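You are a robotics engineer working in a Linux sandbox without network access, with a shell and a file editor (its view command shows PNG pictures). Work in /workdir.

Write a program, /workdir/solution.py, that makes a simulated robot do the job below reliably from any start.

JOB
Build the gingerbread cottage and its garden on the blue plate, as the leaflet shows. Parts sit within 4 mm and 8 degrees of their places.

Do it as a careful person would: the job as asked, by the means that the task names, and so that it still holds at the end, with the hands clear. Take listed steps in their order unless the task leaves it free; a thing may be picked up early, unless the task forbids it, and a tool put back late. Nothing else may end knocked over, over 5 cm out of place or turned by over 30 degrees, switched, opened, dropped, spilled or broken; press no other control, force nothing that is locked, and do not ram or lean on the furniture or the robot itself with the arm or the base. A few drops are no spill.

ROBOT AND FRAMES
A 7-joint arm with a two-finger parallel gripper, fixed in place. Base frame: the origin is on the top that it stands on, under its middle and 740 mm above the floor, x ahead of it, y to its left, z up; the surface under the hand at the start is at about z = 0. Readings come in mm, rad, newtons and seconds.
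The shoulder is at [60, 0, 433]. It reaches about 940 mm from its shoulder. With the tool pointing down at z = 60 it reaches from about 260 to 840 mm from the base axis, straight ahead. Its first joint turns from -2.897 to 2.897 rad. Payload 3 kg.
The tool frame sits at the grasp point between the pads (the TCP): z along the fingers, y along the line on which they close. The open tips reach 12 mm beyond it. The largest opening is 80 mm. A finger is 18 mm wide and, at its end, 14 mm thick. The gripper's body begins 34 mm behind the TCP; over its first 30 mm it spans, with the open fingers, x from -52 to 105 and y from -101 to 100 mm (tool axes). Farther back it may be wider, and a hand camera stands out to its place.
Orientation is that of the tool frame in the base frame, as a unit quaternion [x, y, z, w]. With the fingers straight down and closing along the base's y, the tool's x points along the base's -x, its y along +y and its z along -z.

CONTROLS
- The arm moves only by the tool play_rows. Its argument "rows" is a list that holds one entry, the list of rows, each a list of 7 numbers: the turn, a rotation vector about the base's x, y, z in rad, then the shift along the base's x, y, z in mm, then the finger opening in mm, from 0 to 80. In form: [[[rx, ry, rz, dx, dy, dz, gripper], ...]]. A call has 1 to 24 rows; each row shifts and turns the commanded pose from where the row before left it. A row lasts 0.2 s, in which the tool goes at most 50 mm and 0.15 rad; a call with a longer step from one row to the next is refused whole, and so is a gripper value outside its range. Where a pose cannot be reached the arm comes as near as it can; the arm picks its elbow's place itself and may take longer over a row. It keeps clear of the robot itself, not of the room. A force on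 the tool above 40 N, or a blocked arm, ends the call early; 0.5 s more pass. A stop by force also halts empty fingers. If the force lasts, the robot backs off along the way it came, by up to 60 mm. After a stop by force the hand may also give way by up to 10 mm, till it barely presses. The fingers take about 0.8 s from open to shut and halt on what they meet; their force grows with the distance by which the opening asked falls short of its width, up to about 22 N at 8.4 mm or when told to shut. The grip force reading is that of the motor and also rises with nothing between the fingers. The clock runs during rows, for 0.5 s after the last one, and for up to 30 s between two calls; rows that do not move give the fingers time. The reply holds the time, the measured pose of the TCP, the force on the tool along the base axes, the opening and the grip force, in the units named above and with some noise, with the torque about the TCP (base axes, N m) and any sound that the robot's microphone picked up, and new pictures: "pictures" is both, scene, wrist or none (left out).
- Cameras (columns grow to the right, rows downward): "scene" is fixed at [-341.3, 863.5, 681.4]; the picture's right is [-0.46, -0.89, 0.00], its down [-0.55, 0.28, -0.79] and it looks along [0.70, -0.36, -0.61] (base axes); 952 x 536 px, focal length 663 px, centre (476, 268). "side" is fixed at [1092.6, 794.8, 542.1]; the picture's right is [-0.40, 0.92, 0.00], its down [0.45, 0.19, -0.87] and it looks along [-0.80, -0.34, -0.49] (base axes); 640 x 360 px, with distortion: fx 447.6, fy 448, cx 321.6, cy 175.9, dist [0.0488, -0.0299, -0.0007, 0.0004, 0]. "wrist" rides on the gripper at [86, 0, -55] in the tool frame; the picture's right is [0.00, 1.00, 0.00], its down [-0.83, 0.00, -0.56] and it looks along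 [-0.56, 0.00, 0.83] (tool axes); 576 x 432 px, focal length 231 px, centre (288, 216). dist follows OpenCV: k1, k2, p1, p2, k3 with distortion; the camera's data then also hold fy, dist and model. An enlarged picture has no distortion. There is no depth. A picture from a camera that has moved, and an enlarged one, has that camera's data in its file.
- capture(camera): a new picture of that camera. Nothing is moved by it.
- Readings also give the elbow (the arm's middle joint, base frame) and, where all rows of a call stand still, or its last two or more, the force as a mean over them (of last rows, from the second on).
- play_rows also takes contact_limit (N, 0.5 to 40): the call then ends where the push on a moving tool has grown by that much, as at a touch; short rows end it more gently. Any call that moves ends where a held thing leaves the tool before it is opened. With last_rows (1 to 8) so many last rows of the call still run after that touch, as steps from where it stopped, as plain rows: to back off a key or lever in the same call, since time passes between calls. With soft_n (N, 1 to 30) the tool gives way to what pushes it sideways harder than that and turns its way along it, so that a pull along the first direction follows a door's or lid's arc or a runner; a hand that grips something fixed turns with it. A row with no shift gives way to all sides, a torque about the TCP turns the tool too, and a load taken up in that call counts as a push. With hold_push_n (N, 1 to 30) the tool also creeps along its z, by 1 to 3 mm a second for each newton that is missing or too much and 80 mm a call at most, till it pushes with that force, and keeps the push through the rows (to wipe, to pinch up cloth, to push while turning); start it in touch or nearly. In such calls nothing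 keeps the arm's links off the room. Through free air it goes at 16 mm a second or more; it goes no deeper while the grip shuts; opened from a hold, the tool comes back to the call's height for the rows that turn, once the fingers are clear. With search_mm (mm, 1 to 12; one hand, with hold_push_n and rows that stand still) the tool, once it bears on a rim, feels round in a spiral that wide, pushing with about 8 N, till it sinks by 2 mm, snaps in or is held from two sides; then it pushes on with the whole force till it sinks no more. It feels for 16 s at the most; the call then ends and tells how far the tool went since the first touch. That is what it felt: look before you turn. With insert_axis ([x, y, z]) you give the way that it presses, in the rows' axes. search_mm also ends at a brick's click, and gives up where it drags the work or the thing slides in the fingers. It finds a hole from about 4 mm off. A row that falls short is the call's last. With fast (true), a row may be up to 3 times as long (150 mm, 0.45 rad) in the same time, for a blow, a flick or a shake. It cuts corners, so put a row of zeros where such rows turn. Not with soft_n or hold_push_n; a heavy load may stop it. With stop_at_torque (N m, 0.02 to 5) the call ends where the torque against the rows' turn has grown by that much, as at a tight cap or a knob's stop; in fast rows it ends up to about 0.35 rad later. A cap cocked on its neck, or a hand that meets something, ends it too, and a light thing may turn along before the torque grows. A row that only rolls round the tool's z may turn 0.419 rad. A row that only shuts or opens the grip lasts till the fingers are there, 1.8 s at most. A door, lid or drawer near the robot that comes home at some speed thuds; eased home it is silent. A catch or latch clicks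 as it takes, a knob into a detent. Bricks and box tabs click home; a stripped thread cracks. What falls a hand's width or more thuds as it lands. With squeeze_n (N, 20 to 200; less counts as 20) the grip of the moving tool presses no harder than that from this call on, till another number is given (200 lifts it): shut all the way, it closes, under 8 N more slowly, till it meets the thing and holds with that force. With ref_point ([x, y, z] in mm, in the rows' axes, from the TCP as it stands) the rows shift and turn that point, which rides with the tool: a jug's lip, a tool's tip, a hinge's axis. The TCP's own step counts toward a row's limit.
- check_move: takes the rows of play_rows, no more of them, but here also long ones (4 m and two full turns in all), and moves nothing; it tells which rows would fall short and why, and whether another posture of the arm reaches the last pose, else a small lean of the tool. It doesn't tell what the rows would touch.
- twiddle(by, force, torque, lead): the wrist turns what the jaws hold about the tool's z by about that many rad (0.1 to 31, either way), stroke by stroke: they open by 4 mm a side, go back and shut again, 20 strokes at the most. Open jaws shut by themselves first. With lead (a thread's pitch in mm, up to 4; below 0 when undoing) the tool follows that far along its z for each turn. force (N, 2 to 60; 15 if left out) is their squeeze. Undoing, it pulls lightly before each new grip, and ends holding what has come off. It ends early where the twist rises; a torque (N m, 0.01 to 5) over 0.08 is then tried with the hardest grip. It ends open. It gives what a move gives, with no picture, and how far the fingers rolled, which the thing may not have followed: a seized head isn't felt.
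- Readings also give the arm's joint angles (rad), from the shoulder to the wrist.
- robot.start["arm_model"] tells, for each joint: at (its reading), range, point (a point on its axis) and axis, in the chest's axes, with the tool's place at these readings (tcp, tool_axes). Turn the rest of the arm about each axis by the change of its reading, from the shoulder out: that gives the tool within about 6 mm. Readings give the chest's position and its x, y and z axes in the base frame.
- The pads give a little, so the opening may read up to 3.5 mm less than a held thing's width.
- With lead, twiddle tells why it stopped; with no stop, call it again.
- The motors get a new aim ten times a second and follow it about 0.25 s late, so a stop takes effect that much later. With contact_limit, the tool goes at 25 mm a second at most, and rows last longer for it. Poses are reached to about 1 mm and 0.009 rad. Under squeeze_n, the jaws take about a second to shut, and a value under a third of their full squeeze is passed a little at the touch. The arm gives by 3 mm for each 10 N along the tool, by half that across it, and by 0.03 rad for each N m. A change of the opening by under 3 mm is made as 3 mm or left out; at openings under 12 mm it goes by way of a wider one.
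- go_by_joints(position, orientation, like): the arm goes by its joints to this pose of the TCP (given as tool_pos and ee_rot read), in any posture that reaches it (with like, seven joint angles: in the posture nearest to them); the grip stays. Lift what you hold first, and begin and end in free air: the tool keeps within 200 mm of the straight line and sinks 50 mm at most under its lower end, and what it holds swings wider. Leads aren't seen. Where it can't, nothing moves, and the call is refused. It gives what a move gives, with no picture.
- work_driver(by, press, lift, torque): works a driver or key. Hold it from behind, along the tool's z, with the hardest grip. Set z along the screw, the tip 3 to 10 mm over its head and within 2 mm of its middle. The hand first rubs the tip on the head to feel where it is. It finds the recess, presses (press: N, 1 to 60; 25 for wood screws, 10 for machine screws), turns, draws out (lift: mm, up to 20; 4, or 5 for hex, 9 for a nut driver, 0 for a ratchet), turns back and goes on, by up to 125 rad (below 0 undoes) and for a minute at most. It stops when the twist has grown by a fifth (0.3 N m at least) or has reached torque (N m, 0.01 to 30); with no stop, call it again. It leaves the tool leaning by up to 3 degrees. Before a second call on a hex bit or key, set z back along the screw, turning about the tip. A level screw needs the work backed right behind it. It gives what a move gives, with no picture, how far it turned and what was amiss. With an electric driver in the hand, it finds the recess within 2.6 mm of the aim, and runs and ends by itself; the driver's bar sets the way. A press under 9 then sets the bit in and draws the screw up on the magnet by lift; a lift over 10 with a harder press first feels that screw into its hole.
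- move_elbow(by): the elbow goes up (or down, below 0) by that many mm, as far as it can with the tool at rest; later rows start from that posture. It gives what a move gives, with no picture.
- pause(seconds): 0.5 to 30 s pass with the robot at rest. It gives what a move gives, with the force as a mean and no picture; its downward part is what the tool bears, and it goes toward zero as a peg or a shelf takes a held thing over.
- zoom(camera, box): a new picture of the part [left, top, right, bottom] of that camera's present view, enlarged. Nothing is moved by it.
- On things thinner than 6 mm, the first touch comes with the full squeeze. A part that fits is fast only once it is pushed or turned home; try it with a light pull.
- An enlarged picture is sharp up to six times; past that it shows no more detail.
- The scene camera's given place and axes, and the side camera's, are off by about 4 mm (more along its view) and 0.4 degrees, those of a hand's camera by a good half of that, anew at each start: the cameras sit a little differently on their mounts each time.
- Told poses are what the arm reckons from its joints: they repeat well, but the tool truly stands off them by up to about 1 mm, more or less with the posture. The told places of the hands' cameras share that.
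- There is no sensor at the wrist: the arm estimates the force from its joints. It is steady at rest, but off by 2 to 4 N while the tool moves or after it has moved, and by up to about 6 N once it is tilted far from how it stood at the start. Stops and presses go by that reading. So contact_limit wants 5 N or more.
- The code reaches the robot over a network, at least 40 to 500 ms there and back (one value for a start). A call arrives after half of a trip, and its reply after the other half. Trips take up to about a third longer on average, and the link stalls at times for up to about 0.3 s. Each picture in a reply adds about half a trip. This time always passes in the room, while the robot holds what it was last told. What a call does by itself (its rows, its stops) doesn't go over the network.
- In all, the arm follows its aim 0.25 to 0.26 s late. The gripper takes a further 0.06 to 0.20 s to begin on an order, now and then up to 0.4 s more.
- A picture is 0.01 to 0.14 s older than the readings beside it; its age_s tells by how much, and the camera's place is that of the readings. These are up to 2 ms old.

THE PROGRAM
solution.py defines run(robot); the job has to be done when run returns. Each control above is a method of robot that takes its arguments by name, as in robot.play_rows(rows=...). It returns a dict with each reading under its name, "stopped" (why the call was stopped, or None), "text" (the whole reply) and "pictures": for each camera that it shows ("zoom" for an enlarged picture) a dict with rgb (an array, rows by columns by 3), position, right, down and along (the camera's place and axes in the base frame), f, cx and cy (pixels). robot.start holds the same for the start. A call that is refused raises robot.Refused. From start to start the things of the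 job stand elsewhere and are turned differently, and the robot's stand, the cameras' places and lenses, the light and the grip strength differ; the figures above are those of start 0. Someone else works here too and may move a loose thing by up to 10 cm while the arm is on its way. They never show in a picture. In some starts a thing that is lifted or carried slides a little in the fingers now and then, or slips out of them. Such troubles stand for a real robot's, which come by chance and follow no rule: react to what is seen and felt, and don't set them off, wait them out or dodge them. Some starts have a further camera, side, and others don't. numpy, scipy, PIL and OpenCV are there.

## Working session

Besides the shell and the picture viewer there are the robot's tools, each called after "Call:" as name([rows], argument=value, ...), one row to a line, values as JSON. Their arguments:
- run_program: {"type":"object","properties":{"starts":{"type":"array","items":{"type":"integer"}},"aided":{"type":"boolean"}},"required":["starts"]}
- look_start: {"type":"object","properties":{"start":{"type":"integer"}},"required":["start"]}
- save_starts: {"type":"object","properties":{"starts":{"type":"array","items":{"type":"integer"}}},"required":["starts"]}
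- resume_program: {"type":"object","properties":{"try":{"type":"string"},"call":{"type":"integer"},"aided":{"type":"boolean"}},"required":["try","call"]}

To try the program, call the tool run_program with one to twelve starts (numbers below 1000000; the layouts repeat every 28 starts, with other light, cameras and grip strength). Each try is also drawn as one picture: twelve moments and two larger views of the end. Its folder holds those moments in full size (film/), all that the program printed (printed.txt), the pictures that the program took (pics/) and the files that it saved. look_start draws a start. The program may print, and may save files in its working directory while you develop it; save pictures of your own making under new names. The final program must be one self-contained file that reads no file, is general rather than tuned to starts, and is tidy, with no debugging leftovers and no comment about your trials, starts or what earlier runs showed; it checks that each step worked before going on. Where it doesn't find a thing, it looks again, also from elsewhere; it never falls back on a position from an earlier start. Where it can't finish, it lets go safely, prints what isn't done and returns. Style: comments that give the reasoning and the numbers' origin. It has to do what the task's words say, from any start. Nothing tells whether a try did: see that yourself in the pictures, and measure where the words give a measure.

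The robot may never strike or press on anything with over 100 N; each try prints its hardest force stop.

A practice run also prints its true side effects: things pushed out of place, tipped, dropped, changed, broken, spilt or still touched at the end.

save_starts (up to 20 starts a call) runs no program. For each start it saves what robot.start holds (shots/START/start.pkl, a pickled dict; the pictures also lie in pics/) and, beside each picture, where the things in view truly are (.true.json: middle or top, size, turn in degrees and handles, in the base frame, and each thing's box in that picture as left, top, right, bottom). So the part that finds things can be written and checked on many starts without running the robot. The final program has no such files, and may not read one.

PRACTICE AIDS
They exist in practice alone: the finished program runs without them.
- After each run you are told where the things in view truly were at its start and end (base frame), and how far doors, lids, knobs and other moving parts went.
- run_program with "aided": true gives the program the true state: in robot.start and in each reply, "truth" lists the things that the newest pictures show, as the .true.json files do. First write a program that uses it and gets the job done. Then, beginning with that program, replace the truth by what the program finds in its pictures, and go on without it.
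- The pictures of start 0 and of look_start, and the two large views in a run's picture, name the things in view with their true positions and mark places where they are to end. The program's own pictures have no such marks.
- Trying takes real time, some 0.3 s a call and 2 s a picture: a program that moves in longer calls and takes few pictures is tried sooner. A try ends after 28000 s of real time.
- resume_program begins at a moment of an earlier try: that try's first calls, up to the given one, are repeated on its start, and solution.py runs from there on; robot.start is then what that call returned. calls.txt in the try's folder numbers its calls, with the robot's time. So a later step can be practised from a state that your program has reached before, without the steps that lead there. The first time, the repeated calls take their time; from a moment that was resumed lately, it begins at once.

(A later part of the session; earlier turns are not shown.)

```bash
cd /workdir && cat src/p4_find.py src/p5_plan.py
```

```text
# ---------------------------------------------------------------------------------------------
# Finding: a great many poses are rated by colours and edges, and the best few are measured.

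# Hue in degrees, saturation and value, as ranges that hold in light and in shade.
COLOURS = {
    "blue": ((180, 280), (0.05, 0.6), (0.4, 1)),
    "white": ((-180, 180), (0, 0.35), (0.45, 1)),
    "cream": ((-180, 180), (0, 0.4), (0.45, 1)),
    "wood": ((24, 58), (0.2, 0.7), (0.4, 1)),
    "ginger": ((12, 30), (0.62, 1), (0.15, 0.9)),
    "window": ((-180, 180), (0, 1), (0.15, 1)),
    "brown": ((3, 28), (0.45, 1), (0.1, 0.55)),
    "fudge": ((14, 36), (0.25, 0.85), (0.45, 1)),
    "orange": ((16, 55), (0.58, 1), (0.5, 1)),
    "red": ((-12, 12), (0.4, 1), (0.3, 1)),
    "pink": ((-50, 0), (0.08, 0.7), (0.25, 1)),
    "green": ((65, 150), (0.25, 1), (0.15, 1)),
}
# Turned by this many degrees, a standing thing looks the same.
PERIODS = {"plate": 360, "rack": 180, "gable": 180, "roof panel": 180, "wall": 180, "chimney": 90,
           "ridge": 180, "tree": 180, "door": 180, "cap": 0, "stem": 0, "gumdrop": 0, "post": 0}
BISCUITS = ("gable", "roof panel", "wall", "tree", "door")
EDGE_POINTS, SKIN_POINTS = 32, 12  # with which a pose is rated in each view


def spread_over(alike, count):
    """So many indices, with a larger share for the items that few others are like."""
    weights = np.cumsum(alike.sum(1) ** -0.7)
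    return np.searchsorted(weights, (np.arange(count) + 0.5) / count * weights[-1])


@functools.lru_cache(maxsize=None)
def aspect(shape, azimuth, elevation):
    """Some edge points, their neighbours along the edges and skin points seen from this side.

    Short edges and small patches get more than their share: they fix a long thing's ends.
    """
    eye = shape.middle + apply(turn("z", azimuth) @ turn("y", -elevation), (600, 0, 0))
    edges = np.flatnonzero(shape.lines(eye) == 1)
    skin = np.flatnonzero((shape.normal * unit(eye - shape.skin)).sum(1) > 0.2)
    edges, skin = (some[::len(some) // 300 + 1] for some in (edges, skin))
    edges = edges[~shape.hides(shape.edge[edges], eye)]
    skin = skin[~shape.hides(shape.skin[skin], eye)]
    across = unit(np.cross(shape.tangent[edges], eye - shape.middle))
    edges = edges[spread_over(np.abs(across @ across.T) > 0.9, EDGE_POINTS)]
    skin = skin[spread_over(shape.skin_colour[skin] == shape.skin_colour[skin, None], SKIN_POINTS)]
    points = [shape.edge[edges], shape.edge[edges] + shape.tangent[edges], shape.skin[skin]]
    return (np.vstack(points).astype(np.float32),
            [list(COLOURS).index(colour) for colour in shape.skin_colour[skin]])


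class Clues:
    """A view's maps of colours, of edges, and of the depth of the things known to be in it."""

    def __init__(self, view, floor):
        self.view, self.back = view, inv(product(view.camera))
        ray = self.back[:3, :3].T @ np.r_[(view.size / 2 - view.centre) / view.f, 1]
        self.scale = view.f * abs(ray[2] / (view.eye[2] - floor))  # px for each mm
        hsv = cv2.cvtColor(view.rgb / 255, cv2.COLOR_RGB2HSV)
        self.likeness = np.ones((len(COLOURS), *hsv.shape[:2]), np.float32)
        for likeness, ranges in zip(self.likeness, COLOURS.values()):
            for channel, ((low, high), fade) in enumerate(zip(ranges, (8, 0.12, 0.1))):
                off = hsv[..., channel] - (low + high) / 2
                off = np.abs(off if channel else wrap(off)) - (high - low) / 2
                likeness *= np.clip(1 - off / fade, 0, 1)
        # An edge is a vector at twice its angle. Blurred, clutter cancels and lines remain.
        dx, dy = (cv2.Sobel(view.rgb, cv2.CV_32F, *order) / 4 for order in ((1, 0), (0, 1)))
        power = (dx * dx + dy * dy).sum(2) + 1e-3
        contrast = power / (view.rgb.max(2) / 128 + 0.15)
        self.strength = contrast / (contrast + 25 ** 2)
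        self.edges = (np.dstack([(dy * dy - dx * dx).sum(2), -2 * (dx * dy).sum(2)])
                      * (self.strength / power)[..., None])
        self.cover = np.full(hsv.shape[:2], np.inf, np.float32)
        for body in view.hand:
            self.block(body)

    def block(self, body):
        for solid in body.shape.solids:
            pixels, depth = self.view.project(apply(body.pose, solid))
            if depth.min() > 1:
                mask = np.zeros(self.cover.shape, np.uint8)
                cv2.fillConvexPoly(mask, cv2.convexHull(pixels.astype(np.int32)), 1)
                self.cover[(mask > 0) & (self.cover > depth.max())] = depth.max()

    def blurred(self, image, millimetres):
        return cv2.GaussianBlur(image, (0, 0), max(millimetres * self.scale, 0.5))

    def locate(self, local):
        """For points in the camera's frame: their pixels, those as indices, and if they show."""
        depth = np.maximum(local[..., 2], 1)
        pixels = local[..., :2] * (self.view.f / depth)[..., None] + np.float32(self.view.centre)
        column, line = (np.clip(pixels[..., k], 0, self.view.size[k] - 1) for k in (0, 1))
        index = line.astype(np.int32), column.astype(np.int32)
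        shown = (column == pixels[..., 0]) & (line == pixels[..., 1]) & (depth < self.cover[index])
        return pixels, index, shown


class Survey:
    """Searches a set of views for things that rest on the floor or on a known plate or rack."""

    def __init__(self, views, floor, known):
        self.views, self.floor, self.known = views, floor, []
        self.clues = [Clues(view, floor) for view in views]
        self.random = np.random.default_rng(0)
        for body in known:
            self.add(body)

    def add(self, body):
        self.known.append(body)
        for clues in self.clues:
            clues.block(body)

    def ground(self, places):
        """The height of the mat, or of the plate where that lies on it."""
        heights = np.full(len(places), self.floor, float)
        for body in self.known:
            if body.shape is PLATE:
                local = apply(inv(body.pose), np.c_[places, heights])
                heights[(np.abs(local[:, :2]) < PLATE_HALF).all(1)] += PLATE_THICKNESS
        return heights

    def poses(self, trials, rest):
        """Poses from rows of x, y and yaw."""
        poses = np.tile(np.eye(4), (len(trials), 1, 1))
        poses[:, :3, :3] = Rotation.from_euler("z", trials[:, 2:], degrees=True).as_matrix()
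        poses[:, :3, 3] = np.c_[trials[:, :2], self.ground(trials[:, :2])]
        return poses @ rest

    def promise(self, shape, rest, places):
        """Whatever its yaw, a thing has its colours, with edges nearby, about its upright axis."""
        *breadths, height = np.ptp(apply(rest, shape.corners), axis=0)
        shares = np.float32([np.mean(shape.skin_colour == colour) for colour in COLOURS])
        core = np.dstack([np.repeat(places[:, None], 3, 1),
                          self.ground(places)[:, None] + np.array([0.4, 0.65, 0.9]) * height])
        total, count = np.zeros(len(places)), np.full(len(places), 0.5)
        for clues in self.clues:
            image = (clues.blurred(np.tensordot(shares, clues.likeness, 1), 2 + min(breadths) / 6)
                     * np.minimum(clues.blurred(clues.strength, 2 + shape.radius / 5), 0.15))
            _, index, shown = clues.locate(apply(clues.back, core))
            total += (np.sqrt(image[index]) * shown).sum(1)
            count += shown.sum(1)
        return total / count

    def rate(self, shape, poses, blur):
        """The poses' agreement with the views: in edges within blur mm, and in colours."""
        sums = np.zeros((4, len(poses)))
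        for clues in self.clues:
            local = (clues.back @ poses).astype(np.float32)
            near = clues.locate(local[:, :3, :3] @ np.float32(shape.middle) + local[:, :3, 3])[0]
            near = (np.abs(near - clues.view.size / 2) < clues.view.size * 0.6).all(1)
            if not near.any():
                continue
            turns, places = local[near, :3, :3], local[near, None, :3, 3]
            eye = unit(-(places @ turns)[:, 0] - shape.middle)
            sides = np.degrees([np.arctan2(eye[:, 1], eye[:, 0]), np.arcsin(eye[:, 2].clip(-1, 1))])
            sides, which = np.unique(np.round((1, 1j) @ sides / 12) * 12, return_inverse=True)
            points, colours = map(np.array, zip(*[aspect(shape, s.real, s.imag) for s in sides]))
            pixels, index, shown = clues.locate(points[which] @ turns.transpose(0, 2, 1) + places)
            edge, skin = np.s_[:, :EDGE_POINTS], np.s_[:, -SKIN_POINTS:]
            dx, dy = (pixels[:, EDGE_POINTS:-SKIN_POINTS] - pixels[edge]).transpose(2, 0, 1)
            found = clues.blurred(clues.edges, blur)[index[0][edge], index[1][edge]]
            agreement = ((found[..., 0] * (dx * dx - dy * dy) + found[..., 1] * 2 * dx * dy)
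                         / (dx * dx + dy * dy + 1e-6))
            likeness = clues.likeness[colours[which], index[0][skin], index[1][skin]]
            sums[:, near] += [(agreement * shown[edge]).sum(1), shown[edge].sum(1),
                              (likeness * shown[skin]).sum(1), shown[skin].sum(1)]
        # Half a view's worth of misses is added, so that little evidence rates low.
        return sums[0] / (sums[1] + EDGE_POINTS / 2), sums[2] / (sums[3] + SKIN_POINTS / 2)

    def propose(self, shape, rest, period, centre, half_size, count):
        """The best few poses in an area about a centre pose, with yaws up to this period."""
        step = np.clip(shape.radius / 15, 3, 10)
        grid = np.mgrid[-half_size[0]:half_size[0]:step, -half_size[1]:half_size[1]:step, :1]
        places = apply(centre, grid.reshape(3, -1).T)[:, :2]
        yaws = np.arange(0, max(period, 1), 7.5)
        places = places[np.argsort(-self.promise(shape, rest, places))[:48000 // len(yaws)]]
        trials = np.c_[np.repeat(places, len(yaws), 0), np.tile(yaws, len(places))]
        size = np.array([step, step, min(period, 7.5)])
        for keep, part in ((12 * count, 1), (4 * count, 0.6), (2 * count, 0.4), (count, 0.2), (count, 0)):
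            edges, colours = self.rate(shape, self.poses(trials, rest), max(0.6 * step * part, 0.8))
            trials, best = trials[np.argsort(-edges * colours)], []
            while len(trials) and len(best) < keep:
                best.append(trials[0])
                apart = np.abs(trials - trials[0])
                apart[:, 2] = np.minimum(apart[:, 2], np.abs(period - apart[:, 2]))
                trials = trials[(apart > 1.6 * size).any(1)]
            trials = np.repeat(best, 40, 0)
            trials += self.random.standard_t(2, trials.shape) * size * part * 0.4
            trials[::40] = best
        return self.poses(np.array(best), rest)

    def fits_in(self, part):
        """Whether the part's inside stays out of everything that is known."""
        inside = (part.shape.skin - 2 * part.shape.normal)[::len(part.shape.skin) // 300 + 1]
        return all((body.shape.distances(apply(inv(body.pose) @ part.pose, inside)).min(1) < 0).mean()
                   < 0.05 for body in self.known)

    def examine(self, kind, pose, lift):
        """Measures a proposal. Returns its merit, which is 0 if it is mistaken, and the part."""
        spin = min(PERIODS[kind], 3)
        part = Part(kind, Pose(pose, (3, 3, 0.5 + lift, 0, 0, spin)))
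        sights, link = [(view, part) for view in self.views], part.chain[0]
        adjust(sights, [link], (2.5, 2, 1.5), self.known)
        link.value[2, 3] = pose[2, 3] + lift * np.sign(link.value[2, 3] - pose[2, 3])
        match = adjust(sights, [link.loosen(2, 2, 0.5, 0, 0, spin)], (1.5, 1), self.known)
        (edges,), (colours,) = self.rate(part.shape, part.pose[None], 0.8)
        return match * edges * colours * (match > 0.5 and edges > 0.22 and colours > 0.4), part

    def find(self, kind, count, centre, half_size):
        """Up to count standing things of this kind that were not known yet."""
        # A biscuit may stand in a rack or on the mat, so it is first sought half way between.
        lift = RACK_THICKNESS / 2 * (kind in BISCUITS)
        rest = shift(0, 0, lift - SHAPES[kind].corners[:, 2].min())
        poses = self.propose(SHAPES[kind], rest, PERIODS[kind], centre, half_size, count + 3)
        found = []
        for merit, part in sorted((self.examine(kind, pose, lift) for pose in poses),
                                  key=lambda rated: -rated[0]):
            if merit > 0 and len(found) < count and self.fits_in(part):
                found.append(part)
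                self.add(part)
        if 0 < len(found) < count:  # the others may have been half hidden by these
            found += self.find(kind, count - len(found), centre, half_size)
        return found


# ---------------------------------------------------------------------------------------------
# The leaflet's steps, and the choice of a grasp that suits both the pick and the place.

class Step(NamedTuple):
    """A part's seat on its base and its way there, which ends with the entry and the release."""
    kind: str
    seat: np.ndarray
    way: list
    base: str = "plate"


def lowered(kind, seat, depth=12, base="plate"):
    """A step that goes straight down, from 5 mm over a slot or peg of this depth."""
    return Step(kind, seat, [shift(0, 0, depth + 5) @ seat, seat], base)


def wall_step(x):
    # A wall has 0.7 mm to spare at each gable. Turned by 25 degrees it has 2.6, so it goes
    # turned past the gables' slopes, which are 79 high there, and is squared up between them.
    step = lowered("wall", shift(x, HOUSE_Y, 0) @ turn("z", 90))
    way = [shift(0, 0, z) @ step.seat @ turn("z", yaw) for z, yaw in ((110, 25), (55, 25), (50, 0))]
    return Step("wall", step.seat, way + step.way)


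def roof_step(yaw):
    # The hand would hit the house at the roof's full lean. So the panel is set into the eaves'
    # stops 15 degrees steeper, which puts its inner corner 8 sin 15 = 2.1 mm up the slope,
    # and the opening fingers lay it down.
    eave = shift(0, HOUSE_Y, 0) @ turn("z", yaw) @ shift(0, -EAVE[0], EAVE[1])
    slope = eave @ turn("x", -ROOF_LEAN)
    release = slope @ shift(0, 0, 2.1) @ turn("x", 15) @ shift(0, -4, 0)
    return Step("roof panel", slope @ shift(0, -4, 0), [shift(0, 0, 15) @ release, release])


def door_step():
    # The roof hangs over the door's slot, so the door comes in from the front.
    step = lowered("door", shift(*DOOR_AT, 0))
    return Step("door", step.seat, [shift(0, -13, 0) @ step.way[0]] + step.way)


STEPS = ([lowered("gable", shift(0, y, 0)) for y in GABLE_Y]
         + [wall_step(x) for x in (-WALL_X, WALL_X)]
         + [roof_step(yaw) for yaw in (-90, 90)]
         + [lowered("ridge", shift(0, HOUSE_Y, NOTCH_Z) @ turn("z", 90))]
         + [lowered("gumdrop", shift(k * RIDGE_PEG_PITCH, 0, RIDGE_HEIGHT), 9, "ridge")
            for k in (1, 0, -1)]
         + [lowered("chimney", shift(*CHIMNEY_AT, 0)), door_step()]
         + [lowered("tree", shift(*at, 0)) for at in TREES_AT]
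         + [lowered("post", shift(*at, 0)) for at in POSTS_AT]
         + [lowered("stem", shift(*PEG_AT, 0), 32), lowered("cap", shift(*PEG_AT, STEM_HEIGHT), 10)])


class Grip(NamedTuple):
    """How a kind of part is held. Its yaws are all alike, as the part is symmetric."""
    width: float
    height: float       # of the pads' middle over the part's foot
    yaws: tuple
    leans: tuple        # about the line on which the fingers close; positive raises the camera
    back: float = 0     # of the pads' middle behind the part's
    play: float = 4     # of each finger at the release
    firm: bool = False  # whether it bears a grip of 20 N

    def pose(self, yaw, lean):
        """The tool in the part's frame. The pads' grooves cross 3 beyond the TCP."""
        return (shift(0, 0, self.height) @ turn("z", yaw) @ shift(self.back, 0, 0)
                @ DOWN @ turn("y", lean) @ shift(0, 0, -3))


FLAT, SQUARE, ROUND = (0, 180), (0, 90, 180, 270), tuple(range(0, 360, 10))
GRIPS = {
    "gable": Grip(8, 87, FLAT, (0, 20, -20), firm=True),
    "wall": Grip(8, 59, FLAT, (0, -20, 20), firm=True),
    "roof panel": Grip(8, 52, FLAT, (0, 20, -20), play=8, firm=True),
    "ridge": Grip(12, 23, FLAT, (0,), play=3),
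    "gumdrop": Grip(17.1, 11, ROUND, (0,)),
    "chimney": Grip(19.45, 103, SQUARE, (0, 20, -20), play=6),
    "door": Grip(30, 37, (90, 270), (46, 50, 55), back=3.5),
    "tree": Grip(8, 59, FLAT, (0, -20, 20)),
    "post": Grip(12, 33, ROUND, (-15, 45, -45), firm=True),
    "stem": Grip(19.45, 12.5, ROUND, (35, 45)),
    "cap": Grip(35.1, 12, ROUND, (0, -15, 35, 45)),
}
PICK_PLAY = 7  # of each finger as it goes down beside a part
HOVER = 60     # this far back from a grasp, the wrist camera has the part in its middle


def cloud(bodies):
    return np.vstack([apply(body.pose, np.vstack([body.shape.edge, body.shape.skin[::2]]))
                      for body in bodies])


def clearance(tool, opening, points, floor):
    """The least gap between the hand and the points or the floor, counted up to 8 mm."""
    local = apply(inv(tool), points)
    body = local[(local[:, 2] < -27) & (np.abs(local[:, :2]) < 116).all(1)]
    local[:, 1] = np.abs(local[:, 1]) - opening / 2
    finger = local[(np.abs(local - (0, 13, -12)) < (19, 21, 33)).all(1)]
    return min(HAND.distances(body).min(initial=8), FINGER.distances(finger).min(initial=8),
               apply(tool, HAND.corners)[:, 2].min() - floor)


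def awkwardness(arm, tools, opening, points, floor):
    """A cost for these tool poses: about 1 where a margin gets thin, infinite where it is gone."""
    postures = np.abs([arm.posture(tool) for tool in tools])
    fold, (stretch, roll) = postures[:, 0].min(), postures.max(0)
    if fold < FULL_FOLD or stretch > FULL_STRETCH - 1 or roll > FULL_ROLL - 8:
        return np.inf
    gap = min(clearance(tool, opening, points, floor) for tool in tools)
    if gap < -1:  # the measurements' own error
        return np.inf
    return (((8 - gap) / 5) ** 4 + np.exp((stretch - FULL_STRETCH + 20) / 20)
            + np.exp((FULL_FOLD + 40 - fold) / 25) + np.exp((roll - FULL_ROLL + 25) / 12))


def choose_grasps(arm, part, way, things, floor):
    """Pairs of tool poses in the part's frame, for the pick and for the place, best first."""
    grip, points = GRIPS[part.kind], cloud(things)
    near_part = points[norm(points - part.pose[:3, 3], axis=1) < 250]
    near_seat = points[norm(points - way[-1][:3, 3], axis=1) < 250]
    choices = []
    for lean in grip.leans:
        picks, places = [], []
        for yaw in grip.yaws:
            grasp = grip.pose(yaw, lean)
            tools = [part.pose @ grasp @ shift(0, 0, -back) for back in (0, 25, HOVER)]
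            picks.append((awkwardness(arm, tools, grip.width + 2 * PICK_PLAY, near_part, floor),
                          arm.posture(tools[0])[1], grasp))
            tools = [pose @ grasp for pose in way[::-1]]
            places.append((awkwardness(arm, tools, grip.width + 2 * grip.play, near_seat, floor),
                           arm.posture(tools[0])[1], grasp))
        # All else being equal, an upright hand and a short turn are better.
        choices += [(a[0] + b[0] + abs(lean) / 40 + abs(a[1] - b[1]) / 300, a[2], b[2])
                    for a, b in itertools.product(picks, places) if a[0] + b[0] < np.inf]
    return [choice[1:] for choice in sorted(choices, key=lambda choice: choice[0])]
```

```bash
cd /workdir && cat src/p6_build.py dev/harness.py mk.py
```

```text
# ---------------------------------------------------------------------------------------------
# Building.

MAT_TOP = 8               # over the table, which the task puts at about z = 0
MAT_HALF = (470, 250)     # the area about the plate in which parts are sought: the mat and more
TALLEST = 134             # the gumdrops on the ridge, over the plate
LEAFLET_TOP = 285         # the leaflet stands behind the mat, and only the high views pass it


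class Trouble(Exception):
    """An attempt at a step has failed."""


def measure(sights, links, blockers, reach):
    """Adjusts the links; where that fits badly, hunts for the first one within reach too."""
    match = adjust(sights, links, blockers=blockers)
    if match < 0.6:
        first = [link.value for link in links]
        for link in links:
            link.value = link.guess
        hunt([(view, body) for view, body in sights if links[0] in body.chain],
             links[0], reach, blockers)
        second = adjust(sights, links, blockers=blockers)
        if second > match:
            return second
        for link, value in zip(links, first):
            link.value = value
    return match


class Builder:
    def __init__(self, robot):
        self.arm = Arm(robot)
        self.stand, self.plate = Body(STAND), None
        self.loose, self.built = [], []
        self.load = None  # the held part: (kind, its slide in the fingers, its pose as grasped)
        self.trail = []   # the poses by which the hand came down from its travelling height

    @property
    def things(self):
        return [self.stand, self.plate] + self.loose + self.built

    @property
    def floor(self):
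        return self.plate.pose[2, 3] - PLATE_THICKNESS

    def base(self, step):
        return next((part for part in self.built if part.kind == step.base), self.plate)

    def held(self, tool):
        kind, slide, grasped = self.load
        return Part(kind, tool, slide, Pose(grasped))

    # -- Looking --------------------------------------------------------------------------------

    def find_plate(self):
        """Seeks the plate from high up, all round the robot, and confirms it from over it."""
        arm = self.arm
        self.go(shift(0, 0, max(0, LEAFLET_TOP + 95 - arm.pose[2, 3])) @ arm.pose)
        first = arm.pose
        for swing in (0, 35, -35, -90, 90):
            if swing:
                arm.move(shift(*arm.shoulder) @ turn("z", swing) @ shift(*-arm.shoulder) @ first)
            survey = Survey([arm.look("scene"), arm.look("wrist")], MAT_TOP, [self.stand])
            for rough in survey.propose(PLATE, shift(0, 0, PLATE_THICKNESS), 360, np.eye(4), (900, 900), 2):
                middle, corners = rough[:3, 3], apply(rough, PLATE.corners)
                above = viewpoint(middle, arm.bearing(middle) - 60, LEAFLET_TOP + 115)
                if not arm.reaches(above) or arm.move(above):
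                    continue
                scene = arm.look("scene", corners, 40)
                survey = Survey([arm.look("wrist", corners, 50)], MAT_TOP, [])
                for self.plate in survey.find("plate", 1, rough, (60, 60)):
                    if self.calibrate() > 0.6:
                        hunt([(scene, self.plate)], arm.scene, 25)
                        adjust([(scene, self.plate)], [arm.scene], (5, 4, 3, 2, 2, 1.5, 1, 1))
                        return
        self.plate = None
        raise Trouble("the plate was not found")

    def calibrate(self):
        """Fits the plate and the wrist camera to views from several sides and of the fingers."""
        arm, plate = self.arm, self.plate
        middle, corners = plate.pose[:3, 3], apply(plate.pose, PLATE.corners)
        views = []
        for yaw, height, slant, lean in [(-60, 230, 0.5, 0), (-60, 200, -0.1, 25), (30, 200, 0.1, 0),
                                         (120, 230, 0.9, -20), (170, 230, 0.2, 0)]:
            arm.move(viewpoint(middle, arm.bearing(middle) + yaw, height, slant, lean))
            views.append(arm.look("wrist", corners, 0))
        sights = [(view, plate) for view in views]
        links = [plate.chain[0].loosen(5, 5, 3, 0.1, 0.1, 2), arm.mount]
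        links += [view.tool.loosen(0.3, 0.3, 0.3, 0.02, 0.02, 0.02) for view in views]
        adjust(sights, links, (5, 5, 4, 3, 2, 2))
        # The plate alone cannot tell how far along the tool the camera sits; the fingers can.
        fingers = []
        for opening, sides in ((80, [(40, 55), (-55, -40)]), (30, [(-30, 30)])):
            arm.grip(opening)
            for side in sides:
                view = arm.look("wrist", apply(arm.pose, box((-9, 9), side, (-8, 12))), 6)
                fingers += [(view, finger) for finger in view.fingers]
        spread, arm.mount.spread = arm.mount.spread, np.array([1.0, 2, 3, 0, 0, 0])
        hunt(fingers, arm.mount, 5)
        adjust(fingers, [arm.mount], (1.5, 1, 1))
        arm.mount.spread = spread
        return adjust(sights + fingers, links, (3, 2, 1.5, 1, 1, 0.7))

    def views_of(self, centre, half_size, yaws):
        """Views of an area from the wrist at these yaws off the arm's bearing, and the scene's."""
        arm, middle, views = self.arm, centre[:3, 3], []
        area = apply(centre, box(*np.outer(half_size, (-1, 1)), (0, 40)))
        self.go(self.raised(arm.pose))
        for yaw in yaws:
            poses = [viewpoint(middle, arm.bearing(middle) + yaw, 320, slant) for slant in (0.45, 0.1, 0.8)]
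            pose = next((pose for pose in poses if arm.reaches(pose)), None)
            if pose is not None and not arm.move(pose):
                views.append(arm.look("wrist", area, 0))
        return views + [arm.look("scene", area, 30)]

    def missing(self, kind):
        needed = 2 if kind == "rack" else sum(step.kind == kind for step in STEPS)
        return needed - sum(part.kind == kind for part in self.loose + self.built)

    def seek(self, views, centre, half_size):
        """Adds the missing parts that these views show, large ones first, and then the racks."""
        survey = Survey(views, self.floor, self.things)
        for kind in sorted(GRIPS, key=lambda kind: -SHAPES[kind].radius) + ["rack"]:
            if self.missing(kind):
                self.loose += survey.find(kind, self.missing(kind), centre, half_size)

    def survey_mat(self, swing=0):
        """Looks at the mat's left, middle and right, each from three sides."""
        views, yaws = [], [swing + yaw for yaw in (60, 0, -60)]
        for x in (-280, 0, 280):
            views += self.views_of(self.plate.pose @ shift(x, -25, 0), (150, 165), yaws)
            yaws.reverse()
        self.seek(views, self.plate.pose, MAT_HALF)

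    def measure_loose(self, part):
        """Measures a standing part from where the hand is. Returns how well it matched."""
        view = self.arm.look("wrist", apply(part.pose, part.shape.corners), 14)
        link = part.chain[0].loosen(4, 4, 0.4, 0.2, 0.2, min(PERIODS[part.kind], 3))
        return measure([(view, part)], [link], self.things, 10)

    def measure_site(self, step, part=None):
        """Measures the plate and the held or the given part together, with both cameras."""
        arm, base = self.arm, self.base(step)
        body = part or self.held(Pose(arm.pose))
        seat = base.pose @ step.seat
        points = np.vstack([apply(body.pose, body.shape.corners),
                            apply(seat, box((-30, 30), (-30, 30), [0]))])
        wrist, scene = arm.look("wrist", points, 25), arm.look("scene", points, 25)
        body = part or self.held(wrist.tool)
        link = (part.chain[-1].loosen(1.5, 1.5, 1.5, 2, 2, min(PERIODS[step.kind], 2)) if part
                else self.load[1].loosen(2, 0.2, 2, 0.5, 3, 0.5))
        links = [link, self.plate.chain[0].loosen(1, 1, 0.5, 0.05, 0.05, 0.3),
                 arm.scene.loosen(1, 1, 1, 0.02, 0.02, 0.02)]
        if base is not self.plate:
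            links.append(base.chain[-1].loosen(0.5, 0.5, 0.3, 0.3, 0.2, 0.3))
        blockers = self.things + [body]
        fixed = [(view, thing) for view in (wrist, scene) for thing in {self.plate, base}]
        plate_match = measure(fixed, links[1:], blockers, 6)
        own = [(wrist, body), (scene, body)]
        match = measure(own, links[:1], blockers, 8)
        adjust(own + fixed, links, (1.2, 1, 1), blockers)
        return plate_match, match

    # -- Moving ---------------------------------------------------------------------------------

    def raised(self, pose, load=None):
        """This pose, or one over it at which the hand and its load pass over everything."""
        points = apply(pose, np.vstack([HAND.corners, box((-9, 9), (-55, 55), [12])]))
        if self.load:
            part = self.held(Pose(pose))
            points = np.vstack([points, apply(part.pose, part.shape.corners)])
        return shift(0, 0, max(0, self.plate.pose[2, 3] + TALLEST + 15 - points[:, 2].min())) @ pose

    def go(self, *waypoints, **options):
        arm = self.arm
        for waypoint in waypoints:
            for _ in range(4):
                if norm(twist(inv(waypoint) @ arm.pose)) < 0.3:
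                    break
                stopped = arm.move(waypoint, **options)
                # A light grip can be taken for a lost one, so that is checked by its force.
                if stopped and not ("left the tool" in stopped and arm.force > 0.5):
                    raise Trouble(stopped)
                if not stopped:
                    break
            if norm(twist(inv(waypoint) @ arm.pose)) > 4:
                raise Trouble("the arm did not reach its pose")

    def go_down(self, *waypoints, **options):
        for waypoint in waypoints:
            self.trail.append(self.arm.pose)
            self.go(waypoint, **options)

    def go_back(self):
        """Leaves by the way that the hand came."""
        while self.trail:
            self.arm.move(self.trail.pop(), speed=15)

    def tool_for(self, pose):
        """The tool's pose that puts the held part at this pose."""
        return pose @ inv(self.held(Pose(np.eye(4))).pose)

    def choose(self, step):
        """A loose part for this step, with grasps that the robot confirms it can reach."""
        arm = self.arm
        way = [self.base(step).pose @ pose for pose in step.way]
        parts = [part for part in self.loose if part.kind == step.kind]
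        for part in sorted(parts, key=lambda part: norm((part.pose[:3, 3] - arm.shoulder)[:2])):
            others = [thing for thing in self.things if thing is not part]
            choices = choose_grasps(arm, part, way, others, self.floor)
            for grasp, regrasp in choices[:4] + choices[4::len(choices) // 20 + 1]:
                pick, hover = part.pose @ grasp, part.pose @ grasp @ shift(0, 0, -HOVER)
                high = [shift(0, 0, self.floor + TALLEST + 23 - pose[2, 3]) @ pose @ tool
                        for pose, tool in ((part.pose, grasp), (way[0], regrasp))]
                if arm.reaches(self.raised(hover), hover, pick, *high, way[0] @ regrasp, way[-1] @ regrasp):
                    return part, grasp, regrasp
        raise Trouble("no part can be reached" if parts else "no part was found")

    def pick(self, part, grasp, regrasp):
        arm, grip = self.arm, GRIPS[part.kind]
        arm.opening = min(80, grip.width + 2 * PICK_PLAY)
        hover = part.pose @ grasp @ shift(0, 0, -HOVER)
        self.go(self.raised(hover))
        # The part is measured at each stage, as it can be moved till the last moment.
        for back, options in ((HOVER, {}), (25, dict(speed=15)), (0, dict(speed=5, contact_limit=10))):
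            self.go_down(part.pose @ grasp @ shift(0, 0, -back), **options)
            if self.measure_loose(part) < 0.55:
                self.loose.remove(part)
                self.last_seen = part.pose[:3, 3]
                raise Trouble("it is not where it was")
        before = arm.pose
        if grip.firm:
            arm.grip(0, squeeze=20)
        else:
            arm.pinch(grip.width)
        if arm.force < 1 or not grip.width - 3.5 < arm.width < grip.width + 3:
            arm.grip(grip.width + 2 * PICK_PLAY)
            raise Trouble("the fingers did not close on it")
        # The pads centre and square the part; what is left is a slide in their plane.
        slide = twist(inv(before) @ part.pose @ grasp) * (grip.yaws is not ROUND, 0, 1, 0, 1, 0)
        self.loose.remove(part)
        self.load, self.trail = (part.kind, Pose(untwist(slide)), inv(regrasp)), []
        self.go(shift(0, 0, 20) @ arm.pose, speed=10)

    def place(self, step):
        arm, grip, base = self.arm, GRIPS[step.kind], self.base(step)
        self.go(self.raised(arm.pose), self.raised(self.tool_for(base.pose @ step.way[0])))
        self.measure_site(step)
        self.go_down(*[self.tool_for(base.pose @ pose) for pose in step.way[:-1]], speed=20)
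        self.measure_site(step)
        entry, release = (self.tool_for(base.pose @ pose) for pose in step.way[-2:])
        if norm((entry - arm.pose)[:2, 3]) > 1.5:
            self.go(entry)
        self.trail.append(entry)
        touched = arm.move(shift(0, 0, -2 if grip.firm else 0) @ release, speed=2.5, contact_limit=10)
        short = arm.pose[2, 3] - release[2, 3]
        if short > 3.5:
            raise Trouble("it did not go in")
        if grip.firm and not touched and short > -1:  # unload the arm, or it would spring down
            arm.play([[0, 0, 0, 0, 0, float(short + 1.5), arm.opening]])
        if not grip.firm:
            self.measure_site(step)
        arm.grip(grip.width + 2 * grip.play)
        self.load, self.trail = None, []
        part = Part(step.kind, *base.chain, Pose(step.seat))
        self.built.append(part)
        self.go(arm.pose @ shift(0, 0, -45), speed=12)
        self.measure_site(step, part)

    def in_seat(self, step):
        """Whether a part that was lost has dropped into its seat."""
        arm, base = self.arm, self.base(step)
        part = Part(step.kind, *base.chain, Pose(step.seat))
        if norm((arm.pose - part.pose)[:2, 3]) > 80:
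            return False
        self.built.append(part)
        match = self.measure_site(step, part)[1]
        off = twist(inv(step.seat) @ part.chain[-1].value)
        if match > 0.6 and norm(off[:3]) < 3 and norm(off[3:]) < 6:
            return True
        self.built.remove(part)
        return False

    def do(self, step):
        arm, self.last_seen = self.arm, None
        for attempt in range(5):
            try:
                self.go(self.raised(arm.pose))
                if self.last_seen is not None:
                    centre, self.last_seen = shift(*self.last_seen[:2], self.floor), None
                    self.seek(self.views_of(centre, (130, 130), (-50, 10, 70)), centre, (140, 140))
                if not self.load:
                    self.pick(*self.choose(step))
                return self.place(step)
            except Trouble as trouble:
                print(f"{step.kind}: {trouble}"[:60])
                if self.load and arm.force < 0.5:
                    self.load, self.last_seen = None, arm.pose[:3, 3]
                    self.go_back()
                    if self.in_seat(step):
                        return
                self.go_back()
                if "no part" in str(trouble):
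                    raise
        raise Trouble("gave up")


# ======================= development harness (not part of the final program) =================
import pickle,base64,time,traceback,os,sys
np.set_printoptions(suppress=True,linewidth=220,precision=2)
LOGF=open('log.txt','w'); T0=time.time(); CALLS=[0]; ROB=[None]; REC=[]
def L(*a): print('%3d %4.0f'%(CALLS[0],ROB[0].clock if ROB[0] else 0),*a,file=LOGF,flush=True)
class Rob:
    def __init__(s,r): s.r=r; s.start=r.start; s.Refused=r.Refused; s.clock=r.start['clock']; s.last=r.start; s.truth=r.start.get('truth'); s.b=None
    def __getattr__(s,n):
        def f(**k):
            CALLS[0]+=1; o=getattr(s.r,n)(**k)
            if 'clock' in o: s.clock=o['clock']; s.last=o
            if 'truth' in o: s.truth=o['truth']
            if n=='zoom': REC.append({k:v for k,v in o['pictures']['zoom'].items()})
            if o.get('stopped'): L('STOP',n,o['stopped'][:150].replace('the force on the tool changed by as much as was asked','touch').split('; the commanded')[0],o.get('wrist_force'))
            extra=[x for x in o['text'].split('\n') if x.split(':')[0] not in('clock','tool_pos','ee_rot','wrist_force','ft_torque','width','grasp_force','joint angles','elbow','chest position','chest axes',"joints allow a turn about the tool's z of")]
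            extra=[x for x in extra if not x.startswith(('mean force','stopped'))]
            if extra and n=='play_rows': L('TEXT',extra)
            if n=='check_move' and (CALLS[0]<8 or 'would fall short' in o['text']): L('CHECK',o['text'][:260])
            return o
        return f
def overlay(v,bodies,blockers):
    im=v.rgb[...,::-1].clip(0,255).astype(np.uint8).copy()
    for b in bodies:
        o=Outline(v,b,blockers)
        if len(o.chosen):
            for p in v.project(apply(b.pose,b.shape.edge[o.chosen]))[0]: cv2.circle(im,(int(p[0]),int(p[1])),1,(0,255,0),-1)
    return cv2.resize(im,(int(im.shape[1]*432/im.shape[0]),432),interpolation=cv2.INTER_AREA)
VIEWS=[]
_look=Arm.look
def look(s,*a,**k):
    v=_look(s,*a,**k); VIEWS.append(v); del VIEWS[:-4]; return v
Arm.look=look
def save(tag,views,bodies,blockers): cv2.imwrite('v%03d_%s.jpg'%(CALLS[0],tag.replace(' ','')),np.hstack([overlay(v,bodies,blockers) for v in views]),[1,85])
def record(st,tag): pickle.dump(dict(st=st,tag=tag,truth=ROB[0].truth,pics=[dict(p,rgb=cv2.imencode('.jpg',p['rgb'],[1,97])[1]) for p in REC]),open('m%03d.pkl'%CALLS[0],'wb'))
_ml=Builder.measure_loose
def ml(s,part):
    st=state(s,s.loose.index(part)); del REC[:]
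    r=_ml(s,part); record(st,'loose'); l=part.chain[0]; L(' loose %.2f'%r,twist(inv(l.guess)@l.value)[[0,1,2,5]]); save('loose_'+part.kind,VIEWS[-1:],[part],s.things); return r
Builder.measure_loose=ml
_ms=Builder.measure_site
def ms(s,step,part=None):
    st=state(s,[x is step for x in STEPS].index(True)); del REC[:]
    r=_ms(s,step,part); record(st,'built' if part else 'held'); pl=s.plate.chain[0]; b=part or s.held(VIEWS[-2].tool); l=b.chain[-1] if part else s.load[1]
    L(' built' if part else ' held ',np.array(r),'plate',twist(inv(pl.guess)@pl.value)[[0,1,2,5]],'part',twist(inv(step.seat)@l.value) if part else twist(l.value))
    save(('built_' if part else 'held_')+step.kind,VIEWS[-2:],[b,s.plate],s.things+[b]); return r
Builder.measure_site=ms
_grip=Arm.grip
PIN=[]
def grip_(s,o,**k):
    f=ROB[0].last['wrist_force']; p=s.pose; _grip(s,o,**k)
    if PIN: PIN.append('%.1f/%.1f'%(s.width,s.force) if s.force>0.3 else '%.1f'%s.width)
    else: L(' grip',o,'->',s.width,ROB[0].last['grasp_force'],'force',f,ROB[0].last['wrist_force'],'moved',twist(inv(p)@s.pose)[:3])
Arm.grip=grip_
_pinch=Arm.pinch
def pinch_(s,w):
    PIN.append(' pinch'); _pinch(s,w); L(PIN[0],len(PIN)-1,*PIN[1:][-7:]); del PIN[:]
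Arm.pinch=pinch_
_move=Arm.move
def move_(s,w,**k):
    r=_move(s,w,**k); e=twist(inv(w)@s.pose)
    if ('contact_limit' in k and k['speed']<4) or norm(e[:3])>2: L(' move',k,'err',(s.pose-w)[:3,3],e[3:],'w',s.width,s.force)
    return r
Arm.move=move_
_ex=Survey.find
def ex(s,kind,count,*a):
    r=_ex(s,kind,count,*a)
    if len(r)<count or not ROB[0].b.plate or ROB[0].b.built: L(' find',kind,count,[p.pose[:3,3].round().tolist() for p in r])
    return r
Survey.find=ex
_seek=Builder.seek
def seek(s,views,*a):
    st=state(s,0); n=len(s.loose); _seek(s,views,*a); L(' seek',n,'->',len(s.loose)); 
    ims=[overlay(v,s.loose,s.things) for v in views]; ims=[cv2.resize(i,(448,336),interpolation=cv2.INTER_AREA) for i in ims]; ims+=[ims[0]*0]*(-len(ims)%3)
    cv2.imwrite('v%03d_seek.jpg'%CALLS[0],np.vstack([np.hstack(ims[i:i+3]) for i in range(0,len(ims),3)]),[1,85])
    pickle.dump(dict(st=st,truth=ROB[0].truth,views=[dict(rgb=cv2.imencode('.jpg',v.rgb.round().astype(np.uint8),[1,97])[1],f=v.f,c=v.centre,tool=v.tool.value,cam='wrist' if len(v.camera)>1 else 'scene',width=s.arm.width) for v in views]),open('s%03d.pkl'%CALLS[0],'wb'))
Builder.seek=seek
_cal=Builder.calibrate
def cal(s):
    P=s.plate.pose; q=_cal(s); L('cal %.2f'%q,twist(inv(P)@s.plate.pose),twist(inv(MOUNT)@s.arm.mount.value),s.plate.pose[:3,3]); return q
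Builder.calibrate=cal
_gb=Builder.go_back; LASTE=[None]
def gb(s):
    if sys.exc_info()[1] is not LASTE[0]: LASTE[0]=sys.exc_info()[1]; L('TROUBLE',str(LASTE[0])[:60],s.arm.pose[:3,3]); snap(s)
    _gb(s)
Builder.go_back=gb
def snap(b):
    for c in('wrist','scene'): b.arm.look(c,apply(b.arm.pose,box((-80,80),(-80,80),(-20,150))))
    save('trouble',VIEWS[-2:],[],[])
def dump(b,n): pickle.dump(state(b,n),open('state%02d.pkl'%n,'wb'))
def state(b,n):
    return dict(pose=b.arm.pose,width=b.arm.width,load=b.load and (b.load[0],b.load[1].value,b.load[2]),n=n,calls=CALLS[0],mount=b.arm.mount.value,scene=b.arm.scene.value,off=b.arm.told_offset,opening=b.arm.opening,lenses={k:dict(v,rgb=v['rgb'].shape) for k,v in b.arm.lenses.items()},shoulder=b.arm.shoulder,
        plate=b.plate.pose,loose=[(p.kind,p.pose) for p in b.loose],built=[(p.kind,p.chain[-1].value) for p in b.built])
def run(robot):
    r=ROB[0]=Rob(robot)
    if STATE:
        st=pickle.loads(base64.b64decode(STATE)); CALLS[0]=st['calls']; first=st['n']
        r.start=dict(r.start,pictures={k:dict(v,rgb=np.zeros(v['rgb'],np.uint8)) for k,v in st['lenses'].items()},arm_model=dict(point=[0,st['shoulder']]))
        r.start['chest position']=np.zeros(3)
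        if 'tool_pos' not in r.start: r.start.update(robot.pause(seconds=0.5),pictures=r.start['pictures']); r.start['chest position']=np.zeros(3); CALLS[0]+=1
        r.last=r.start
        b=r.b=Builder(r); b.arm.mount=Pose(st['mount']); b.arm.scene=Pose(st['scene']); b.arm.told_offset=st['off']; b.arm.opening=st['opening']
        b.plate=Part('plate',Pose(st['plate'])); b.loose=[Part(k,Pose(p)) for k,p in st['loose']]
        for k,p in st['built']: b.built.append(Part(k,*b.base([s for s in STEPS if s.kind==k][0]).chain,Pose(p)))
    else:
        first=0; b=r.b=Builder(r); b.find_plate(); b.survey_mat()
    try:
        for n in range(first,LAST):
            k=STEPS[n].kind; have=[p.kind for p in b.built]
            if (k in('roof panel','ridge') and have.count('gable')<2) or (k=='gumdrop' and 'ridge' not in have) or (k=='cap' and 'stem' not in have): continue
            dump(b,n); L('STEP',n,k,'real %.0f'%(time.time()-T0))
            try: b.do(STEPS[n])
            except Trouble as e:
                L('FAILED',e); print('failed',n,e)
                if b.load: raise
        b.go(b.raised(b.arm.pose))
    except Trouble as e:
        L('FAILED',e); print('failed',n,e); snap(b)
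    L('END real %.0f'%(time.time()-T0))
import sys,glob,base64,pickle
# mk.py [last] [state file]
last=int(sys.argv[1]) if len(sys.argv)>1 else 20
st=open(sys.argv[2],'rb').read() if len(sys.argv)>2 else b''
s=''.join(open(f).read() for f in sorted(glob.glob('/workdir/src/p[1-9]*.py')))+open('/workdir/dev/harness.py').read()
open('/workdir/solution.py','w').write(s+'LAST=%d\nSTATE=%r\n'%(last,base64.b64encode(st).decode()))
if st: print('call',pickle.loads(st)['calls'])
```

View /workdir/start0/pics/000_scene.png

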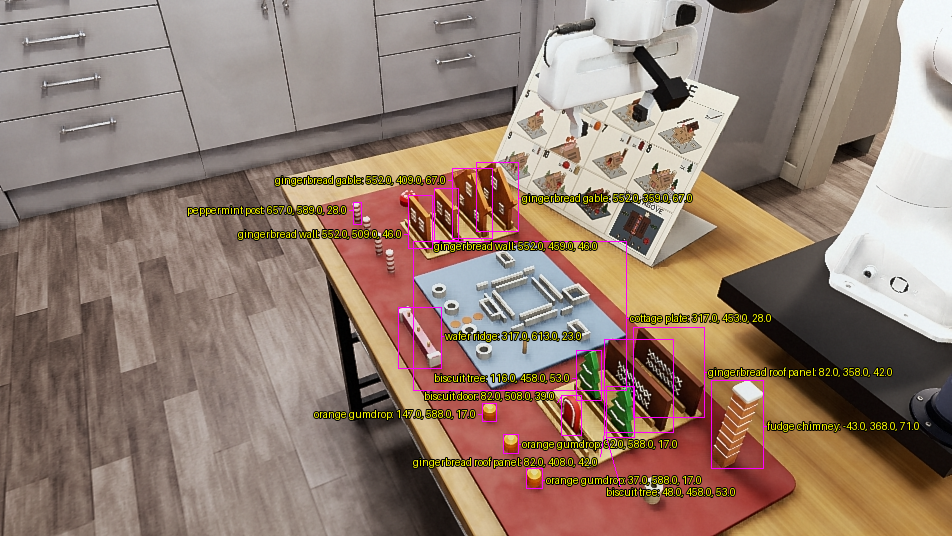

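```bash
cd /workdir && ls runs | tail -30; cat dev/lg.sh; ls runs/029_start2 | head -30; ls dev; df -h /workdir | tail -1
```

```text
016_start0
017_start3
018_start3
019_start3
020_start3
021_start3
022_start0
022_start1
022_start6
023_start0
023_start3
024_start0
024_start3
025_start3
025_start6
026_start0
026_start1
026_start3
026_start6
027_start0
028_start1
028_start6
029_start2
029_start3
029_start4
029_start5
030_start1
030_start3
030_start5
030_start6
#!/bin/bash
# lg.sh run from to
sed -n "/$2/,/${3:-END}/p" runs/$1/log.txt | grep -v 'loose 0.[89]\|loose 1.0' | sed 's/plate \[[^]]*\] //; s/{[^}]*} //; s/ force \[.*//; s/  */ /g; s/stopped in row/row/; s/; the commanded.*//' | cut -c1-${4:-130}
calls.txt
film
film.png
log.txt
m056.pkl
m058.pkl
m060.pkl
m066.pkl
m069.pkl
m075.pkl
m080.pkl
m082.pkl
m084.pkl
m090.pkl
m093.pkl
m099.pkl
m105.pkl
m107.pkl
m109.pkl
m115.pkl
m121.pkl
m127.pkl
m132.pkl
m134.pkl
m136.pkl
m142.pkl
m148.pkl
m153.pkl
m158.pkl
m160.pkl
a.jpg
a.png
b.jpg
b.png
c.png
cal.py
cal0.pkl
cal1.pkl
cal3.pkl
cal6.pkl
cal8.pkl
calib0.pkl
calib1.pkl
calib10.pkl
calib12.pkl
calib20.pkl
calib22.pkl
calib25.pkl
calib26.pkl
calib3.pkl
calib6.pkl
calib8.pkl
calib9.pkl
col.py
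col2.py
d.png
data.py
e.png
exp_frag.py
exp_grip.py
exp_ridge.py
exp_slip.py
explib.py
f2.py
f3.py
f4.py
f5.py
f6.py
f7.py
fitplate.py
harness.py
l7.pkl
layout.py
lg.sh
logs.py
mfit.py
mont.py
o1
o2
ov.py
ov0.jpg
ov1.jpg
plan.txt
plate18.pkl
plate18b.pkl
prog1.py
prog2.py
prog3.py
prog4.py
rack.py
rack2.py
rel.py
sc14.pkl
t.py
tcal.py
tfind.py
tools.py
tplan.py
tplate.py
/dev/vda        252G  3.2G   79G   4% /
```

```bash
cd /workdir; cat dev/mont.py dev/logs.py dev/data.py
```

```text
import sys,cv2,glob,numpy as np
# mont.py dir pattern... -> dev/a.jpg
d=sys.argv[1]; fs=[f for p in sys.argv[2:] for f in sorted(glob.glob(f'{d}/{p}*.jpg'))]
ims=[cv2.imread(f) for f in fs]; W=max(1344,max(i.shape[1] for i in ims)); rows=[]; cur=[]
for f,i in zip(fs,ims):
    cv2.putText(i,f.split('/')[-1],(4,14),0,0.5,(0,255,255),1)
    if sum(c.shape[1] for c in cur)+i.shape[1]>W: rows.append(cur); cur=[]
    cur.append(i)
rows.append(cur)
out=np.vstack([np.pad(np.hstack(r),((0,0),(0,W-sum(c.shape[1] for c in r)),(0,0))) for r in rows])
cv2.imwrite('/workdir/dev/a.jpg',out,[1,88])
import sys,pickle,glob,os
src=''.join(open(f).read() for f in sorted(glob.glob('/workdir/src/p[1-9]*.py')))
exec(src,globals())
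from layout import true_plate,kit_poses,KIT
def mkview(l,mount,scene,spread=(0,)*6):
    tool=Pose(l['tool'],spread)
    v=View(dict(rgb=l['rgb'],f=l['f'],cx=l['c'][0],cy=l['c'][1]),[tool,mount] if l['cam']=='wrist' else [scene],tool,l['width']); v.rgb=l['rgb'].astype(np.float32); v.tag=l['tag']
    return v
def draw(v,bodies,blockers=(),k=1):
    im=cv2.resize(v.rgb[...,::-1].clip(0,255).astype(np.uint8),None,fx=k,fy=k,interpolation=cv2.INTER_LINEAR)
    for b in bodies:
        o=Outline(v,b,blockers)
        if len(o.chosen):
            for p in v.project(apply(b.pose,b.shape.edge[o.chosen]))[0]*k: im[int(p[1]),int(p[0])]=(0,255,0)
    return im
np.set_printoptions(suppress=True,linewidth=200,precision=2)
from logs import *
from layout import start_truth
STARTS=(0,1,3,6,8,9,10,12,20,22,25,26)
def load(s):
    """calibrated views of a start (cached)"""
    d=pickle.load(open(f'../runs/008_start{s}/log.pkl','rb')); L=d['log']; P=start_truth(s)
    mount=Pose(MOUNT,(2,2,3,.3,.3,.3)); scene=Pose(d['scene'],(4,4,8,.4,.4,.4)); plate=Body(PLATE,Pose(P,(5,5,3,.1,.1,2)))
    V=[mkview(l,mount,scene) for l in L]; f=f'calib{s}.pkl'
    if os.path.exists(f): mount.value,scene.value,plate.chain[0].value=pickle.load(open(f,'rb'))
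    else:
        adjust([(v,plate) for v in V if v.tag=='cal'],[plate.chain[0],mount],(5,5,4,3,2,2,1,1,.7))
        S=[(v,plate) for v in V if v.tag=='scplate']; hunt(S,scene,20); adjust(S,[scene],(5,4,3,2,2,1.5,1,1))
        pickle.dump((mount.value,scene.value,plate.pose),open(f,'wb'))
    return V,plate,[Part(k,Pose(p)) for k,p in kit_poses(plate.pose)]
```

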